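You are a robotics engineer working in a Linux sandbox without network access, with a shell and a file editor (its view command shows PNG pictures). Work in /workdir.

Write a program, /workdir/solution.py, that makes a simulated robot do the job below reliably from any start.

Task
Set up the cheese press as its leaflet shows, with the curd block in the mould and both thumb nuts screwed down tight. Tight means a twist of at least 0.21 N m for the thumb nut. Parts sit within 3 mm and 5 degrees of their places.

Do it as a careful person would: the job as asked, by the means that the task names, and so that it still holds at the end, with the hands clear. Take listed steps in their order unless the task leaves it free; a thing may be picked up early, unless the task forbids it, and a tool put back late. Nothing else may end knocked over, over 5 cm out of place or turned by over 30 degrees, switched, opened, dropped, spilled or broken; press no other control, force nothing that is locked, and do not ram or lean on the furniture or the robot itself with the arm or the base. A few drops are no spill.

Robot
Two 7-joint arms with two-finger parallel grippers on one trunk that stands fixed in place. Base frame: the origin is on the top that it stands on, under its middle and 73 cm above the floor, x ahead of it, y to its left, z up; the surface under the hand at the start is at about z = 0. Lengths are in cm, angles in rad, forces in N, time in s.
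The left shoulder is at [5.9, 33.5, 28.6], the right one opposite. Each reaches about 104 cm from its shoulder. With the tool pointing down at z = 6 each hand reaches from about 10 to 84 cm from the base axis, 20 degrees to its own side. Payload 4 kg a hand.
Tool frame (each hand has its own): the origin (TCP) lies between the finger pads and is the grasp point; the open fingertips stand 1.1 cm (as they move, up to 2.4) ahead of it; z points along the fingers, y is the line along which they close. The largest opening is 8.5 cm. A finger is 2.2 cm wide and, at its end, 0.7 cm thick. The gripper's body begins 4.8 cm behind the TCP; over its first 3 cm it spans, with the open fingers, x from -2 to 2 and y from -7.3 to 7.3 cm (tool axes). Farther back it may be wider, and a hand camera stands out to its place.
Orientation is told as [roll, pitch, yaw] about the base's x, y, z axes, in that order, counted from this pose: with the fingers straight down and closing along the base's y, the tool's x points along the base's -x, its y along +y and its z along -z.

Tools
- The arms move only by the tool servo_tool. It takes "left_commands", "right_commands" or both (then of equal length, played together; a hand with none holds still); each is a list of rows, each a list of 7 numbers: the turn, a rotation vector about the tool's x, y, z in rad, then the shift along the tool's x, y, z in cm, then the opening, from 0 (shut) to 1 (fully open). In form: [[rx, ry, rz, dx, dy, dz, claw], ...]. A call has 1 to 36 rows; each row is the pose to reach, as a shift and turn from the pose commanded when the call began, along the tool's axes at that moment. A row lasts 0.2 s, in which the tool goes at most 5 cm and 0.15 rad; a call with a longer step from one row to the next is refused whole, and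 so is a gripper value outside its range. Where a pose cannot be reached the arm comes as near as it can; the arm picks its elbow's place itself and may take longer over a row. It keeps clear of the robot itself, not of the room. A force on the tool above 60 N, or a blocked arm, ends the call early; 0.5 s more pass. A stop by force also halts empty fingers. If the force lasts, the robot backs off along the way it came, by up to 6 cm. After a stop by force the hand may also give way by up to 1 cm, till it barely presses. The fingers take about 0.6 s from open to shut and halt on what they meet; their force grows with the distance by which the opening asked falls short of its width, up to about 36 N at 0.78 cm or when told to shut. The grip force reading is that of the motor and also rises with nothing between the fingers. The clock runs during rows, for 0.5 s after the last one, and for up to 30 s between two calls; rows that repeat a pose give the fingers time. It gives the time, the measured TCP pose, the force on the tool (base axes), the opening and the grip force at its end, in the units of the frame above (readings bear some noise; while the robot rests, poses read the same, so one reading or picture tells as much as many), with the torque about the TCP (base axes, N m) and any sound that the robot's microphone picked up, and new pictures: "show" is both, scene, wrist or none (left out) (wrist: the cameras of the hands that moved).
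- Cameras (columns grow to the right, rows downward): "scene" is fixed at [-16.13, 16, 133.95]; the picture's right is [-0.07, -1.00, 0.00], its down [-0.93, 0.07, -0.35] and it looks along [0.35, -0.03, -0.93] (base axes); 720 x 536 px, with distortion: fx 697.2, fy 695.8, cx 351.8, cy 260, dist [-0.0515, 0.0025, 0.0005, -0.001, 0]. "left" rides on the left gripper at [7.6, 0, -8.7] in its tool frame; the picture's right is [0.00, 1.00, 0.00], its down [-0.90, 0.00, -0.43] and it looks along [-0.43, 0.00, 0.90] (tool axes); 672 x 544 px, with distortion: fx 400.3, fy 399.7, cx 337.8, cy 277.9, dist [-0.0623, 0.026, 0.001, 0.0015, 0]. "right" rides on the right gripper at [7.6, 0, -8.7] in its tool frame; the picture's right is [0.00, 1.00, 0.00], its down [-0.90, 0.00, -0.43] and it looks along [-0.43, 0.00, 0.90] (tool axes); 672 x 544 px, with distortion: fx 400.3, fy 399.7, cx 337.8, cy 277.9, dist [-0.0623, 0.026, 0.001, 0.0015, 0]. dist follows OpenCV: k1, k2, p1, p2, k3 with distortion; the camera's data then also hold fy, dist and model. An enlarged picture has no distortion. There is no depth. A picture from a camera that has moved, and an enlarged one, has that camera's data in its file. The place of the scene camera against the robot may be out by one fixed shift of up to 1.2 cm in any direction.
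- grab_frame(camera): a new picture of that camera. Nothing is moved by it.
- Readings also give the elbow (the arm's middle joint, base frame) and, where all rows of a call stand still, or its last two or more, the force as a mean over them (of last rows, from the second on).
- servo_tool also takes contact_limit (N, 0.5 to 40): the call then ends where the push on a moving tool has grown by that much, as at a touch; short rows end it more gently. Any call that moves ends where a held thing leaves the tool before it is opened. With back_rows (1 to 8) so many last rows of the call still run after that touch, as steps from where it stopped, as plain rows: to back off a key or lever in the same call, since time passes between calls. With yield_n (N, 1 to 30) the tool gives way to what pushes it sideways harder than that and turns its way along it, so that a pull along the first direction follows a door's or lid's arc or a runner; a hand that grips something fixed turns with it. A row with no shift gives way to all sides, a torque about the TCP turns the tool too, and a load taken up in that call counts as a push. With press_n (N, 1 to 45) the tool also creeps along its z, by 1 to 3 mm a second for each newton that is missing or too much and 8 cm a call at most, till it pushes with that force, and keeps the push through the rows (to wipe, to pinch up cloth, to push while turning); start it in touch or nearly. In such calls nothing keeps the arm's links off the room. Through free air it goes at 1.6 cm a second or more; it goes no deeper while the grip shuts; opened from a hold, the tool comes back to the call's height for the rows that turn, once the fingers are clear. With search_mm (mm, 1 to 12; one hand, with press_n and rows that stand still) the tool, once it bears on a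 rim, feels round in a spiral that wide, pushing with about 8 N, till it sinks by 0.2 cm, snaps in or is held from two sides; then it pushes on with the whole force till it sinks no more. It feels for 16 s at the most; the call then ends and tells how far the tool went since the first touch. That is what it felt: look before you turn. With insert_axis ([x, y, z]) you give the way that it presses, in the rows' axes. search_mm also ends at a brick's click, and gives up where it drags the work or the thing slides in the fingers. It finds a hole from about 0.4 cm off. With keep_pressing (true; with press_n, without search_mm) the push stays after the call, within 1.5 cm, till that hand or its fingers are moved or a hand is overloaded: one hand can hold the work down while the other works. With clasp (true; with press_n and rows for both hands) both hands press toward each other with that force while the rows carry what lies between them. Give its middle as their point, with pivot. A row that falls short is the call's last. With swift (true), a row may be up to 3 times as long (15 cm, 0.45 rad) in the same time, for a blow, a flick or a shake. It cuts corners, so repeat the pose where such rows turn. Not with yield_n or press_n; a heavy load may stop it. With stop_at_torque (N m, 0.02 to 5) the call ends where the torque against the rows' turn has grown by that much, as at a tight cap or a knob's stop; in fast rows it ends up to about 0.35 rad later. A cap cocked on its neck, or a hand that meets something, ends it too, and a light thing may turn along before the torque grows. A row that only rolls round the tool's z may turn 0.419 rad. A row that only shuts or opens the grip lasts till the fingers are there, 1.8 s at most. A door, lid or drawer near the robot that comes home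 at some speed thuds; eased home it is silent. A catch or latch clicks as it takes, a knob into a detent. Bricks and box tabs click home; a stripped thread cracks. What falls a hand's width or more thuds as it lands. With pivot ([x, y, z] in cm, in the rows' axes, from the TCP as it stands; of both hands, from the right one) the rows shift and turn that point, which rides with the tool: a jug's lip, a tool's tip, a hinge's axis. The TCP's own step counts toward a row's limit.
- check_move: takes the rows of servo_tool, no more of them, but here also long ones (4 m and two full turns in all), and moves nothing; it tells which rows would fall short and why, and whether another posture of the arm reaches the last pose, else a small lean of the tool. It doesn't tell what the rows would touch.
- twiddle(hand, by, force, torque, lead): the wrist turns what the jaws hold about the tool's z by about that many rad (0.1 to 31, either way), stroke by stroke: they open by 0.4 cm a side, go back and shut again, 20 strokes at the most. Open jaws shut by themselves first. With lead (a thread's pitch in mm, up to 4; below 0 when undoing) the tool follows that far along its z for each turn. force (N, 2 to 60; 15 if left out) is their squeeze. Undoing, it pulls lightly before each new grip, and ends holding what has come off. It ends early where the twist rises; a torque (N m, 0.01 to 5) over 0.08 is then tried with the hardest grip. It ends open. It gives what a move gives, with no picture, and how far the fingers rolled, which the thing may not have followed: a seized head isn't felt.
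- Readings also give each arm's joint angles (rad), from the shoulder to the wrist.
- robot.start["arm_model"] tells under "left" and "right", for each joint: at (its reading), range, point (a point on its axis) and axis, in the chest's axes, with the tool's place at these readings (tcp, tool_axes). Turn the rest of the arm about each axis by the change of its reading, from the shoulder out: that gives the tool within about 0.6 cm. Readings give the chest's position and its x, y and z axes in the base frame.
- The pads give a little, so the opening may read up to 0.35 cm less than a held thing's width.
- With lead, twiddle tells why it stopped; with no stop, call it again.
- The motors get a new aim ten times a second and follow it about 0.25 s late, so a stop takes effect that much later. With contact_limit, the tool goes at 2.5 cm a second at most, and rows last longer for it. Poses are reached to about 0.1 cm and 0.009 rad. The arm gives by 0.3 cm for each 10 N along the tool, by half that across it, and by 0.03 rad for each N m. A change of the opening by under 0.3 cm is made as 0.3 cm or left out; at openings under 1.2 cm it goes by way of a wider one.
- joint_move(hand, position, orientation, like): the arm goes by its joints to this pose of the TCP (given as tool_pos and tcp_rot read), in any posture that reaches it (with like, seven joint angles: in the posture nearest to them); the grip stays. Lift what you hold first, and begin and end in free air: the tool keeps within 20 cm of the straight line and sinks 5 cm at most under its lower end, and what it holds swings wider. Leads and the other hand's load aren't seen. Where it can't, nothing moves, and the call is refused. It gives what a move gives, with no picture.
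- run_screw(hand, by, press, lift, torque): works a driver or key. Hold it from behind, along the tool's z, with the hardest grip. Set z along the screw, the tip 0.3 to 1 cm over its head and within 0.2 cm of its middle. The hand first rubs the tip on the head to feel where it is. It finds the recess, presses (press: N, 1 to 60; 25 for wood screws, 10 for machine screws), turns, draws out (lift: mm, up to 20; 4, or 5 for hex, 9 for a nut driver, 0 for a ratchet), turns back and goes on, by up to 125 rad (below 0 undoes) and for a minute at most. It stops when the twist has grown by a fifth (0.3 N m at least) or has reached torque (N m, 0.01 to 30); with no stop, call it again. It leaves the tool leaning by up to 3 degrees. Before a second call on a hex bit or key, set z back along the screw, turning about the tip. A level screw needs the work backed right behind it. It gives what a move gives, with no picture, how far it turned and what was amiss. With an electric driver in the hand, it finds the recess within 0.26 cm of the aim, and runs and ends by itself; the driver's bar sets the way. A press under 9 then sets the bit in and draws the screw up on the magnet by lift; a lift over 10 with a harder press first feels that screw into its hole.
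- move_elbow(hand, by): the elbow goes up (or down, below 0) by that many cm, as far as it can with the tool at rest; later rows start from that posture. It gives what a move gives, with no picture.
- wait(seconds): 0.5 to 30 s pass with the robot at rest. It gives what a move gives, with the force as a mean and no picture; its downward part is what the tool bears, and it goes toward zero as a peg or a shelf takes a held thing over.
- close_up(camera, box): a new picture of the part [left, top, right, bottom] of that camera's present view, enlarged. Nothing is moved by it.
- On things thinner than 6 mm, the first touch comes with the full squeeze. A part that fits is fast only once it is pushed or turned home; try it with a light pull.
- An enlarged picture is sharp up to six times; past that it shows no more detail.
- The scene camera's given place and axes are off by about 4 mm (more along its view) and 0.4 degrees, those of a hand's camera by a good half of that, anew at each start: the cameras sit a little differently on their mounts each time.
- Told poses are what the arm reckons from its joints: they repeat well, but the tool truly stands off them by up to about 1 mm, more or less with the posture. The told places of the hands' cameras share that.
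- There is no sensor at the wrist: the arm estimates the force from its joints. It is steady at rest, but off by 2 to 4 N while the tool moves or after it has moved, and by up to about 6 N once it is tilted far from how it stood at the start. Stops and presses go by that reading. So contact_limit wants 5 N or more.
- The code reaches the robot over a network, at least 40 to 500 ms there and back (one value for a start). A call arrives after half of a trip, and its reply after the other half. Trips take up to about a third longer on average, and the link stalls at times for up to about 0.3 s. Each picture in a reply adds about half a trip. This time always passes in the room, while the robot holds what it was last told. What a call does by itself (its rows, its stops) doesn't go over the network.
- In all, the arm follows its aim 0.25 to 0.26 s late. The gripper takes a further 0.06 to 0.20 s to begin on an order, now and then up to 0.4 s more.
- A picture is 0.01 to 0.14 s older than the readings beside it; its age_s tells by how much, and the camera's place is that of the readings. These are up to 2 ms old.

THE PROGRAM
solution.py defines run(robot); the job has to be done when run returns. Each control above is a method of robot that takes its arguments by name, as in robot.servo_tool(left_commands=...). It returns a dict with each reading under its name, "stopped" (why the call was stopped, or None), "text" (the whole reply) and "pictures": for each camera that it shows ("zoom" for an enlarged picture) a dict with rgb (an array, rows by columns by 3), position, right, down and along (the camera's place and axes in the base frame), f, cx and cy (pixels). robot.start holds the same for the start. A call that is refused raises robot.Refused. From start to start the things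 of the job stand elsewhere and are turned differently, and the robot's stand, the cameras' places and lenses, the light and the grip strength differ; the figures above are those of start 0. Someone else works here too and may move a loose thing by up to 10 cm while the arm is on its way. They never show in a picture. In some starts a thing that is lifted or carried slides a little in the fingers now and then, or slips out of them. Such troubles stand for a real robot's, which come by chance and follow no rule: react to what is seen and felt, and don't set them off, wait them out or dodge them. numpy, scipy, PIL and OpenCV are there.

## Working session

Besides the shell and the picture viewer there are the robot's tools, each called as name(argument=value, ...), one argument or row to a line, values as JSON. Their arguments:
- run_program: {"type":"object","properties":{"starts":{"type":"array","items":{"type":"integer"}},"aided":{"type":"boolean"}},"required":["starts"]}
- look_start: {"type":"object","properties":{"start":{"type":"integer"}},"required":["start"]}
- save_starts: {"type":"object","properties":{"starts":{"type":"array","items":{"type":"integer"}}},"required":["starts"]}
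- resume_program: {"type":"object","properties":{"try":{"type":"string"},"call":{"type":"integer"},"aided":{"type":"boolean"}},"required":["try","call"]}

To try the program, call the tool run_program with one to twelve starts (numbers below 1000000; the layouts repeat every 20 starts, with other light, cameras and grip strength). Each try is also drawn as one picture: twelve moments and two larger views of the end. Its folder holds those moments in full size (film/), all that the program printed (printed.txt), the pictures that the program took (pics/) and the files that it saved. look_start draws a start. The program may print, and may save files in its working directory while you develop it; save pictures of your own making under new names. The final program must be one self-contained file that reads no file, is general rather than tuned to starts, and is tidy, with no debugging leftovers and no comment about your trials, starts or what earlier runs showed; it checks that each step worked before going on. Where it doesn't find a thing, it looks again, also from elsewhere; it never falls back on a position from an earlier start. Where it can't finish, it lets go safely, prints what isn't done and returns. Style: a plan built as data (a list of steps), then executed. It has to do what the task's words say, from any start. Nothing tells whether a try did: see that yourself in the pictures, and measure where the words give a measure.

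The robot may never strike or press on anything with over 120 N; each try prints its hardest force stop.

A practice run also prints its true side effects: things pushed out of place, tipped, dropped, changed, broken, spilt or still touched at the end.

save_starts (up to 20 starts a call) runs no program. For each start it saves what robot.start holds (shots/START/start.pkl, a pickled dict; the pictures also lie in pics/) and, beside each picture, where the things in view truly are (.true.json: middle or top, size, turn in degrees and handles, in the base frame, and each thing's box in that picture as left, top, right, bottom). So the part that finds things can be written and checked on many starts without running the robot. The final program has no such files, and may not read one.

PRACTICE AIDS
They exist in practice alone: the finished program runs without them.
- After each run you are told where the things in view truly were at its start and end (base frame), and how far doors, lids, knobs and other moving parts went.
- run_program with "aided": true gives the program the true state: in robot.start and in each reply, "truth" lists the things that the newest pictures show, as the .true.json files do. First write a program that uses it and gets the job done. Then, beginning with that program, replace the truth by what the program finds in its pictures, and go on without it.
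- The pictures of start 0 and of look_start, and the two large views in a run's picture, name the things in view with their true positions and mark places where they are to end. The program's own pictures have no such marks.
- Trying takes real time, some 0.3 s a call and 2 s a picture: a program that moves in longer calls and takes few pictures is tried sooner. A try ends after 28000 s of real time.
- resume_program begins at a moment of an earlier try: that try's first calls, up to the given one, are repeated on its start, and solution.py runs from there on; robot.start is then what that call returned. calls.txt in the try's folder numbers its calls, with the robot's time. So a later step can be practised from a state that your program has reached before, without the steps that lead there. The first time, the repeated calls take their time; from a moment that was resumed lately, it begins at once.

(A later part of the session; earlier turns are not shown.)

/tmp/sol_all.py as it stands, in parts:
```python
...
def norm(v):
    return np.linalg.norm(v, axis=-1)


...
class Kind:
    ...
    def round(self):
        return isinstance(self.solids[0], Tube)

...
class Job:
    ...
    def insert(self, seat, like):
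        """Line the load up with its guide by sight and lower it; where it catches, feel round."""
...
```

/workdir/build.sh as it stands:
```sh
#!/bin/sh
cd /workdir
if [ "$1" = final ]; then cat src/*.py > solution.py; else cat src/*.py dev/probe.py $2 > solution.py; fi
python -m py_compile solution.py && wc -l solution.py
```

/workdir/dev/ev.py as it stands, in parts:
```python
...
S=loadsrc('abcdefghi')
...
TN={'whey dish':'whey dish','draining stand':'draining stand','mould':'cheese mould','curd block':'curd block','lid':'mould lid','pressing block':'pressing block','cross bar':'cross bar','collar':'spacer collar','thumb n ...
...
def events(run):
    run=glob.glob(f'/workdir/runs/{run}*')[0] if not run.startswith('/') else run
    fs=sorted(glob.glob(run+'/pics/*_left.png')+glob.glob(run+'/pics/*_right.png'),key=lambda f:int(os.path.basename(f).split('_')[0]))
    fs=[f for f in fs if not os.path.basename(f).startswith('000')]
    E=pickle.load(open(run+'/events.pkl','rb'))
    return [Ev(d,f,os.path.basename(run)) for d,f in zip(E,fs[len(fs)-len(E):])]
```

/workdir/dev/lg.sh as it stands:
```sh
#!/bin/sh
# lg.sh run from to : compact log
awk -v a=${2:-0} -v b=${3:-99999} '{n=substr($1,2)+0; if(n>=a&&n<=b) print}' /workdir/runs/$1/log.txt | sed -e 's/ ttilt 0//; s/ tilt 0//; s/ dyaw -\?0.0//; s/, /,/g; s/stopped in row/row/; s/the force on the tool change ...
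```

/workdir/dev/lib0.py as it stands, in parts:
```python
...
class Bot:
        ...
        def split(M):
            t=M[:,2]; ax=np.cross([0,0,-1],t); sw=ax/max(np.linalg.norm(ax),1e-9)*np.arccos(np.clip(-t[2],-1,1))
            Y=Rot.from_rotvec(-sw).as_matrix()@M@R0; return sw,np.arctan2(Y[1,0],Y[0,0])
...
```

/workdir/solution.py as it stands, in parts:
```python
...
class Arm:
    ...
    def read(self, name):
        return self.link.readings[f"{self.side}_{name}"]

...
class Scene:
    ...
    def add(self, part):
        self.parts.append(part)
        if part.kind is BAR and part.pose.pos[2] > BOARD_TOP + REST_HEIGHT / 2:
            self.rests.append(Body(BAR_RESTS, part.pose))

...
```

```bash
cd /workdir && python dev/rep.py 049; for r in 116 118; do grep survey runs/049_start$r/log.txt | cut -c1-130; done; dev/lg.sh 049_start116 215 345 150
```

```text
049_start112 392 t1399 | 44:!whey:take left hand was stopped:  5 (left hand): held thing left tool; comm | tw 3.1 3.1 1.1T 0.0T 3.1 3.1 0.0T 0.0T 3.1 0.0T 0.0T 3.1 0.0T 0.0T 3.1
049_start115 375 t1434 |  | tw 3.1 3.1 0.5T 0.0T 0.0T 3.1 0.0T 0.0T 0.0T 0.0T 0.0T 0.0T 0.0T 0.0T 0.0T
049_start116 484 t1589 | 204:blocked-collar(3.10) 218:replan-thumb 234:blocked-thumb(1.51) 242:blocked-thumb(1.58) 250:blocked-thumb(1.44) 258:blocked-thumb(1.51) 266:blocked-thumb(1.47) 274:blocked-thumb(1.54) 282:blocked-thumb(0.72) | tw 3.1 3.1 0.3T 0.0T 3.1 0.7T 0.0T 3.1 0.0T 0.0T 0.5T 0.0T 0.0T 3.1
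049_start118 473 t1607 | 300:!thumb:take left hand was stopped:  5 (left hand): held thing left tool; comm | tw 3.1 3.1 0.3T 0.0T 0.0T 3.1 0.2T 0.0T 0.0T 0.0T 0.0T 0.0T 0.2T 0.0T 0.0T
049_start119 376 t1364 | 175:!collar:take collar is not between fingers | tw 3.1 3.1 0.6T 0.0T 3.1 3.1 0.0T 0.0T 3.1 0.3T 0.0T 3.1 0.0T 0.0T 3.1
[34 t81] survey [([0.19, 0.04, 0.19], [0.06, -0.07, -0.0]), ([-0.01, 0.24, 0.04], [0.07, -0.09, 0.0])] base [40.5, 24.0, 2.5] t0; 
[32 t80] survey [([-0.17, 0.04, -0.51], [0.04, -0.05, -0.0]), ([-0.29, 0.01, -0.06], [-0.05, -0.0, -0.0])] base [40.5, 19.0, 2.5] 
[215 t510]   base  [-0.11,0.01,-7.83] 0.80 0.61/57/0.08
[215 t510]   seated True collar at [40.4,31.3,16.7] err [0.01,-0.02,-0.01] 0.81/37/0.07
[215 t510]  confirm collar at [40.4,31.3,16.7] err [0.01,-0.02,-0.01] off [0.03,0.07,0.0]
[215 t510] CHOOSE thumb nut left cost 4.1 yaw 92>-165 lean 3>36 to [40.4,16.8,18.1] direct
[218 t518]   follow True thumb nut at [23.5,-10.0,1.2] tilt 21 err [-0.05,-0.13,-0.01] ttilt 40 0.64/87/0.08 0.64/87/0.08 +59
[218 t518]  take False w 4.88 0.1  j3 -0.665
[218 t518] CHOOSE thumb nut left cost 3.1 yaw 96>120 lean 5>26 to [40.4,16.8,18.1] direct
[221 t527]   follow True thumb nut at [23.5,-10.0,1.1] tilt 19 err [-0.06,-0.11,-0.09] ttilt 40 0.72/79/0.07 0.71/278/0.07 +29
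[227 t538]  take True w 3.25 28.2 0.49/131/0.01 j3 -0.552
[230 t544]   load thumb nut at [40.4,16.8,24.3] err [0.03,-0.13,-0.08] ttilt 21 0.56/103/0.04 0.62/103/0.11 0.36/100/0.07
[230 t544]   base  [-0.03,-0.0,-7.83] 0.98 0.00/0/0.00
[233 t550]   STOP servo_tool row 15 (left hand): F [-1.0,0.9,-1.6]
[234 t552]   STOP servo_tool row 3 (left hand): F [-1.1,0.7,-2.4]
[234 t552]   lower left 1.51 F [-1.1,0.7,-2.4]
[238 t556]   load thumb nut at [40.5,16.8,24.4] err [-0.01,-0.19,-0.2] ttilt 21 0.64/100/0.07 0.62/101/0.15 0.38/98/0.08
[238 t556]   base  [-0.05,0.0,-7.83] 0.98 0.00/0/0.00
[241 t562]   STOP servo_tool row 14 (left hand): F [0.3,1.1,-2.0]
[242 t564]   STOP servo_tool row 3 (left hand): F [0.3,1.1,-1.8]
[242 t564]   lower left 1.58 F [0.3,1.1,-1.8]
[246 t568]   load thumb nut at [40.5,16.8,24.3] err [-0.03,-0.17,-0.18] ttilt 21 0.64/100/0.06 0.61/101/0.15 0.37/98/0.07
[246 t568]   base  [-0.04,-0.0,-7.83] 0.97 0.00/0/0.00
[249 t574]   STOP servo_tool row 14 (left hand): F [-0.1,1.2,0.6]
[250 t575]   STOP servo_tool row 4 (left hand): F [-0.3,0.6,0.3]
[250 t575]   lower left 1.44 F [-0.3,0.6,0.3]
[254 t580]   load thumb nut at [40.5,16.8,24.3] err [0.07,-0.18,-0.15] ttilt 21 0.62/101/0.05 0.61/101/0.16 0.35/98/0.07
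[254 t580]   base  [-0.05,0.04,-7.83] 0.98 0.00/0/0.00
[257 t586]   STOP servo_tool row 15 (left hand): F [0.3,-1.1,0.3]
[258 t588]   STOP servo_tool row 5 (left hand): F [0.0,0.3,-0.5]
[258 t588]   lower left 1.51 F [0.0,0.3,-0.5]
[262 t592]   load thumb nut at [40.5,16.9,24.4] err [0.07,-0.08,-0.16] ttilt 20 0.60/101/0.03 0.58/101/0.16 0.33/98/0.06
[262 t592]   base  [-0.03,0.03,-7.83] 0.97 0.00/0/0.00
[265 t599]   STOP servo_tool row 14 (left hand): F [0.4,1.0,0.1]
[266 t600]   STOP servo_tool row 4 (left hand): F [-0.5,0.6,0.7]
[266 t600]   lower left 1.47 F [-0.5,0.6,0.7]
[270 t605]   load thumb nut at [40.5,16.9,24.3] err [0.07,-0.14,-0.22] ttilt 20 0.61/101/0.04 0.61/101/0.16 0.32/98/0.07
[270 t605]   base  [-0.03,0.0,-7.83] 0.98 0.00/0/0.00
[273 t611]   STOP servo_tool row 14 (left hand): F [-0.3,0.0,-2.0]
[274 t612]   STOP servo_tool row 4 (left hand): F [-0.2,0.5,-1.5]
[274 t612]   lower left 1.54 F [-0.2,0.5,-1.5]
[278 t617]   load thumb nut at [40.5,16.8,24.3] err [0.07,-0.12,-0.18] ttilt 20 0.62/101/0.04 0.63/101/0.16 0.31/98/0.07
[278 t617]   base  [-0.04,0.04,-7.83] 1.00 0.00/0/0.00
[281 t623]   STOP servo_tool row 17 (left hand): F [-1.1,-0.6,-1.8]
[282 t626]   STOP servo_tool row 9 (left hand): F [-1.4,-1.6,-0.9]
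[282 t626]   lower left 0.72 F [-1.4,-1.6,-0.9]
[290 t648]  hand freed
[301 t673]  BASE again base at [40.5,24.0,2.5] err [-0.01,0.04,-7.83] 0.82/818/0.03 +4
[301 t673]  on press False False thumb nut at [42.8,-3.8,1.8] err [-0.28,-0.41,0.02] 0.20(0.05)/229/0.10 0.23(0.06)/226/0.70 0.23(0.08)/258/0.70 +2
[313 t703]   follow True thumb nut at [43.0,-3.3,1.7] err [-0.07,0.07,-0.05] 0.66/243/0.53 0.66/243/0.53 +40
[313 t703]  found again thumb nut at [43.0,-3.3,1.7] err [-0.07,0.07,-0.05]
[313 t703] CHOOSE thumb nut left cost 1.1 yaw 135>150 lean 0>0 to [40.5,16.8,18.1] direct
[319 t729]   follow True thumb nut at [43.0,-3.3,1.7] err [-0.08,0.06,-0.05] 0.69/86/0.03 0.69/86/0.03 +90
[325 t742]  take True w 3.2 27.1 0.77/124/0.01 j3 -0.627
[328 t747]   load thumb nut at [40.5,16.9,24.3] err [0.0,-0.04,-0.07] 0.71/82/0.09 0.33/97/0.25 0.29/99/0.11
[328 t747]   base  [-0.01,0.02,-7.83] 0.74 0.77/52/0.03
[331 t756]   lower left 0.01 F [-0.1,0.1,-2.0]
[334 t759]   base  [-0.03,0.04,-7.83] 0.81 1.00/21/0.04
[334 t759]   seated True thumb nut at [40.5,16.8,18.8] err [-0.02,0.04,-0.0] 0.85/73/0.01
[334 t759]  confirm thumb nut at [40.5,16.8,18.8] err [-0.02,0.04,-0.0] off [0.01,-0.0,0.0]
[334 t759] CHOOSE thumb nut left cost 1.4 yaw 135>165 lean 0>0 to [40.5,31.2,18.1] direct
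[337 t766]   follow True thumb nut at [30.1,3.1,1.7] err [-0.02,0.04,-0.06] 0.62/85/0.06 0.62/85/0.06 +36
[343 t777]  take True w 3.2 28.2 0.78/125/0.05 j3 -0.627
```

```bash
cd /workdir && dev/lg.sh 049_start118 80 190 150
```

```text
[81 t220]   load mould at [40.6,19.0,13.6] err [-0.03,-0.02,-0.04] ttilt 1 0.70/236/0.10 0.67/255/0.27 0.38/261/0.44
[81 t220]   base  [0.09,0.0,-7.83] dyaw 0.1 0.80 
[83 t229]   lower left 0.04 F [0.2,-0.6,-0.1]
[86 t232]   base  [0.07,0.01,-7.83] dyaw 0.1 0.82 
[86 t232]   seated True draining stand at [40.6,19.0,5.6] err [-0.03,-0.02,-0.01] 0.51/144/0.06
[86 t232]   seated True mould at [40.7,18.9,7.7] err [0.1,-0.07,-0.01] 0.72/146/0.15
[86 t232]  confirm mould at [40.7,18.9,7.7] err [0.1,-0.07,-0.01] off [0.13,-0.08,-0.0]
[86 t232] CHOOSE curd block left cost 1.6 yaw -150>135 lean 0>0 to [40.7,18.9,7.9] direct
[89 t241]   follow True curd block at [53.0,-13.5,3.0] err [0.02,-0.03,-0.0] 0.83/143/0.04 0.77/367/0.01 +12
[96 t256]   STOP servo_tool row 3 (left hand): the held thing left the tool; the commanded pose is now the  F [-2.0,-0.1,1.7]
[97 t257]  take True w 5.04 4.9 0.78/140/0.15 +1 j3 -0.194
[100 t264]   load curd block at [40.7,19.0,16.5] err [0.04,-0.03,0.02] 0.77/179/0.14 0.82/180/0.34 0.26/192/0.07
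[100 t264]   base  [0.08,-0.01,-7.83] dyaw 0.1 0.78 
[104 t276]   lower left 0.07 F [-1.6,-0.5,-0.3]
[107 t280]   base  [0.04,0.01,-7.83] dyaw 0.1 0.86 
[107 t280]   seated True mould at [40.7,18.9,7.7] err [0.08,-0.06,-0.01] 0.81/135/0.01
[107 t280]   seated True curd block at [40.7,19.0,6.9] err [-0.01,0.05,-0.0] 0.53/70/0.02
[107 t280]  confirm curd block at [40.7,19.0,6.9] err [-0.01,0.05,-0.0] off [0.01,0.01,-0.0]
[107 t280] CHOOSE lid left cost 1.5 yaw 135>150 lean 0>0 to [40.5,19.0,9.0] direct
[110 t287]   follow True lid at [37.1,0.4,2.4] err [0.03,-0.02,-0.0] 0.76/155/0.05 0.67/438/0.03 +4
[116 t298]  take True w 1.95 44.9 0.98/57/0.03 +1 j3 -0.45
[117 t301]   STOP servo_tool row 11 (left hand): the held thing left the tool; the commanded pose is now the F [-1.8,0.2,-0.5]
[119 t304]  hand freed
[127 t321]  BASE again base at [40.5,19.0,2.5] err [0.02,-0.02,-7.83] dyaw 0.1 0.78/1091/0.04 +4
[127 t321]  on press False False lid at [39.0,11.3,5.4] err [0.79,4.47,3.0] 0.11(0.03)/212/0.23 0.28(0.07)/212/0.27 0.30(0.07)/216/0.42 +2
[136 t341]   follow True lid at [38.3,6.9,2.4] err [0.07,0.05,-0.0] 0.14/485/0.26 0.14(0.04)/485/0.26 +45
[136 t341]  found again lid at [38.3,6.9,2.4] err [0.07,0.05,-0.0]
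[136 t341] CHOOSE lid left cost 2.4 yaw 105>150 lean 0>0 to [40.5,19.0,9.0] direct
[140 t366]   follow True lid at [38.3,6.8,2.4] err [0.06,0.02,-0.0] 0.71/154/0.05 0.68/476/0.02 +16
[146 t378]  take True w 2.0 44.8 0.77/75/0.11 +3 j3 -0.693
[149 t384]   load lid at [40.6,19.0,15.9] err [0.08,0.01,-0.04] 0.64/143/0.08 0.72/147/0.33 0.39/164/0.26
[149 t384]   base  [0.11,0.01,-7.83] dyaw 0.1 0.70 
[152 t394]   lower left -0.03 F [-1.1,-0.1,-0.3]
[155 t397]   base  [0.06,-0.0,-7.83] dyaw 0.1 0.74 
[155 t397]   seated True mould at [40.6,18.9,7.7] err [0.04,-0.05,-0.01] 0.79/139/0.06
[155 t397]   seated True lid at [40.6,19.0,10.3] err [0.09,-0.09,0.0] 0.50/78/0.03
[155 t397]  confirm lid at [40.6,19.0,10.3] err [0.09,-0.09,0.0] off [0.02,0.01,0.0]
[155 t397] CHOOSE pressing block left cost 0.2 yaw 105>150 lean 0>0 to [40.6,19.0,10.6] direct
[158 t404]   follow True pressing block at [46.2,-11.0,3.0] err [0.03,-0.04,-0.0] 0.60/176/0.04 0.60/176/0.04 +90
[164 t419]  take True w 3.77 44.3 0.71/265/0.02 j3 -0.7
[167 t426]   load pressing block at [40.6,18.9,17.7] err [0.09,-0.07,0.0] 0.74/203/0.06 0.36/209/0.44 0.42/213/0.16
[167 t426]   base  [0.12,0.04,-7.83] dyaw 0.1 0.67 
[170 t434]   lower left -0.03 F [-0.3,0.0,-0.7]
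[173 t438]   base  [0.06,0.02,-7.83] dyaw 0.1 0.82 
[173 t438]   seated False lid at [40.6,19.0,10.3] err [0.08,-0.17,0.0] 0.00/0/0.00
[173 t438]   seated True pressing block at [40.6,19.2,12.5] err [0.07,-0.04,0.0] 0.55/171/0.14
[173 t438]  confirm pressing block at [40.6,19.2,12.5] err [0.07,-0.04,0.0] off [0.01,0.14,0.0]
[173 t438] CHOOSE cross bar left cost 2.5 yaw 90>90 lean 14>14 to [40.6,19.0,14.6] direct
[176 t444]   follow True cross bar at [25.6,19.0,3.0] err [0.05,-0.02,-0.01] 0.85/208/0.05 0.90/776/0.03 +16
[182 t456]  take True w 3.2 44.7 0.73/219/0.03 j3 -0.775
[185 t460]   load cross bar at [35.6,19.0,24.4] err [-0.01,0.01,-0.03] dyaw -0.2 0.90/164/0.12 0.93/164/0.36 0.82/132/0.86
[185 t460]   base  [0.03,0.03,-7.83] dyaw 0.1 0.83 
[189 t477]   lower left 0.05 F [0.3,-0.4,0.3]
```

```bash
cd /workdir && cat > dev/t_off.py <<'EOF'
"""true offsets of the seated parts from the base axis, last seen, and what the program measured"""
import sys; sys.path.insert(0,'/workdir/dev')
from ev import *
R={}
for run in sorted(r for a in sys.argv[1:] for r in glob.glob(f'/workdir/runs/{a}*')):
    if not os.path.exists(run+'/events.pkl'): continue
    E=pickle.load(open(run+'/events.pkl','rb')); base=None; last={}; meas={}
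    for e in E:
        for t in e['truth']:
            if t['name']=='cheese press base': base=np.array(t['centre'])
            last[t['name']]=np.array(t['centre'])
    if base is None: continue
    P=E[-1]['parts']; b=P[0][1][0]
    for n,p,seat in P[1:]:
        if seat and n in ('whey dish','draining stand','mould','lid','pressing block','cross bar'):
            d=(last[TN[n]]-base)[:2]; R.setdefault(n,[]).append((S.norm(d),S.norm((p[0]-b)[:2]),os.path.basename(run),d))
for n,r in R.items():
    a=np.array([x[:2] for x in r]); r.sort(key=lambda x:-x[0])
    print(n,len(r),'rms %.3f'%np.sqrt((a[:,0]**2).mean()),'mean xy',np.round(np.mean([x[3] for x in r],0),3),' | '.join(f'{x[0]:.2f}({x[1]:.2f}) {x[2][:3]}/{x[2][9:]}' for x in r[:7]))
EOF
python dev/t_off.py 039 040 042 043 049 048_start113
```

```text
cross bar 43 rms 0.098 mean xy [-0.047  0.026] 0.14(0.08) 039/50 | 0.14(0.13) 039/58 | 0.14(0.05) 042/66 | 0.14(0.06) 042/73 | 0.14(0.09) 040/52 | 0.14(0.08) 040/55 | 0.14(0.03) 040/63
whey dish 44 rms 0.104 mean xy [-0.014  0.   ] 0.22(0.17) 043/82 | 0.20(0.19) 039/51 | 0.20(0.15) 043/86 | 0.14(0.12) 039/58 | 0.14(0.11) 043/76 | 0.14(0.07) 042/68 | 0.14(0.04) 043/80
draining stand 44 rms 0.093 mean xy [0.032 0.   ] 0.22(0.17) 042/73 | 0.20(0.14) 042/66 | 0.14(0.11) 042/70 | 0.14(0.03) 039/55 | 0.14(0.12) 039/59 | 0.14(0.13) 040/64 | 0.14(0.15) 043/82
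mould 44 rms 0.101 mean xy [0.036 0.02 ] 0.22(0.27) 039/55 | 0.20(0.08) 042/73 | 0.14(0.10) 049/118 | 0.14(0.11) 039/60 | 0.14(0.15) 040/55 | 0.14(0.17) 040/64 | 0.14(0.14) 042/67
lid 44 rms 0.104 mean xy [0.039 0.016] 0.22(0.18) 040/64 | 0.20(0.25) 042/72 | 0.20(0.31) 042/73 | 0.20(0.03) 049/118 | 0.14(0.15) 039/50 | 0.14(0.12) 039/53 | 0.14(0.12) 048/113
pressing block 43 rms 0.113 mean xy [0.026 0.014] 0.22(0.23) 042/73 | 0.20(0.24) 042/72 | 0.20(0.12) 043/76 | 0.20(0.14) 049/118 | 0.14(0.14) 039/50 | 0.14(0.15) 039/53 | 0.14(0.05) 042/66
```

```bash
cd /workdir && ./build.sh final && cp solution.py dev/final_v2.py && awk 'length>120' solution.py; python - <<'EOF'
import ast,re
src=open('/workdir/solution.py').read(); t=ast.parse(src)
names=set()
for n in ast.walk(t):
    if isinstance(n,(ast.FunctionDef,ast.ClassDef)): names.add(n.name)
for n in t.body:
    if isinstance(n,ast.Assign):
        for x in ast.walk(n.targets[0]):
            if isinstance(x,ast.Name): names.add(x.id)
    if isinstance(n,(ast.Import,ast.ImportFrom)):
        for a in n.names: names.add(a.asname or a.name)
print([n for n in names if len(re.findall(r'\b'+n+r'\b',src))<2])
print([l for l in src.split('\n') if '#' in l and '-----' not in l])
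EOF
diff dev/final_v1.py solution.py
```

```text
1660 solution.py
['__matmul__']
['    # -- moving and looking', '    # -- handling one part', '    # -- the nuts', '    # -- the steps']
40a41,44
> def compass(count):
>     return [vec(np.cos(angle), np.sin(angle), 0) for angle in np.arange(count) * 2 * np.pi / count]
> 
> 
221a226
> CONVINCING, CLEAR, SURE, BORNE_OUT = 0.36, 0.5, 0.7, 0.76
362a368,373
> def rate(body, edges):
>     """How well the edges that were found bear a body out."""
>     near = np.concatenate([np.abs(e.misfit(body.pose)) < max(1.0, 0.04 * e.view.scale(body.pose.pos)) for e in edges])
>     return Sighting(body, np.mean(near * np.minimum(2 * np.concatenate([e.weights for e in edges]), 1)), len(near))
> 
> 
388,389c399
<     near = np.concatenate([np.abs(e.misfit(body.pose)) < max(1.0, 0.04 * e.view.scale(body.pose.pos)) for e in edges])
<     return Sighting(body, np.mean(near * np.minimum(2 * weights, 1)), len(near))
---
>     return rate(body, edges)
392,394c402,405
< def calibrate(body, views, eye):
<     """Find both a level body and the true seat of a camera, from several of its views. Gives the body."""
<     leeway, moved = vec(2, 2, 0.1, 1e-4, 1e-4, 0.2, 0.25, 0.25, 0.25, 0.005, 0.005, 0.005), np.zeros(12)
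---
> def fit_with_camera(body, views, eye, shift):
>     """Fit both a level body and the seat of a camera, beginning with the camera shifted. Gives sighting and seat."""
>     leeway = vec(2, 2, 0.1, 1e-4, 1e-4, 0.2, 0.25, 0.25, 0.25, 0.005, 0.005, 0.005)
>     moved, eye.seat = np.r_[np.zeros(6), shift, np.zeros(3)], Pose(shift)
406c417,433
<     return body
---
>     return rate(body, edges), eye.seat
> 
> 
> def calibrate(body, views, eye):
>     """Find both a level body and the true seat of a camera, from several of its views. Gives the body.
> 
>     A fit can settle on the wrong edges, so it is begun afresh until the views bear it out.
>     """
>     shifts, fits = [0 * UP, *(0.5 * way for way in compass(6))], []
>     for body_shift, camera_shift in product(shifts, shifts):
>         fits.append(fit_with_camera(body.at(body.pose.shifted(body_shift)), views, eye, camera_shift))
>         seen, eye.seat = max(fits, key=lambda pair: pair[0].score)
>         if seen.score > BORNE_OUT:
>             break
>     if seen.score < CLEAR:
>         raise Trouble("the views of a hand's camera do not agree")
>     return seen.body
490,494d516
< CONVINCING, CLEAR, SURE = 0.36, 0.5, 0.7
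< 
< 
< def compass(count):
<     return [vec(np.cos(angle), np.sin(angle), 0) for angle in np.arange(count) * 2 * np.pi / count]
```

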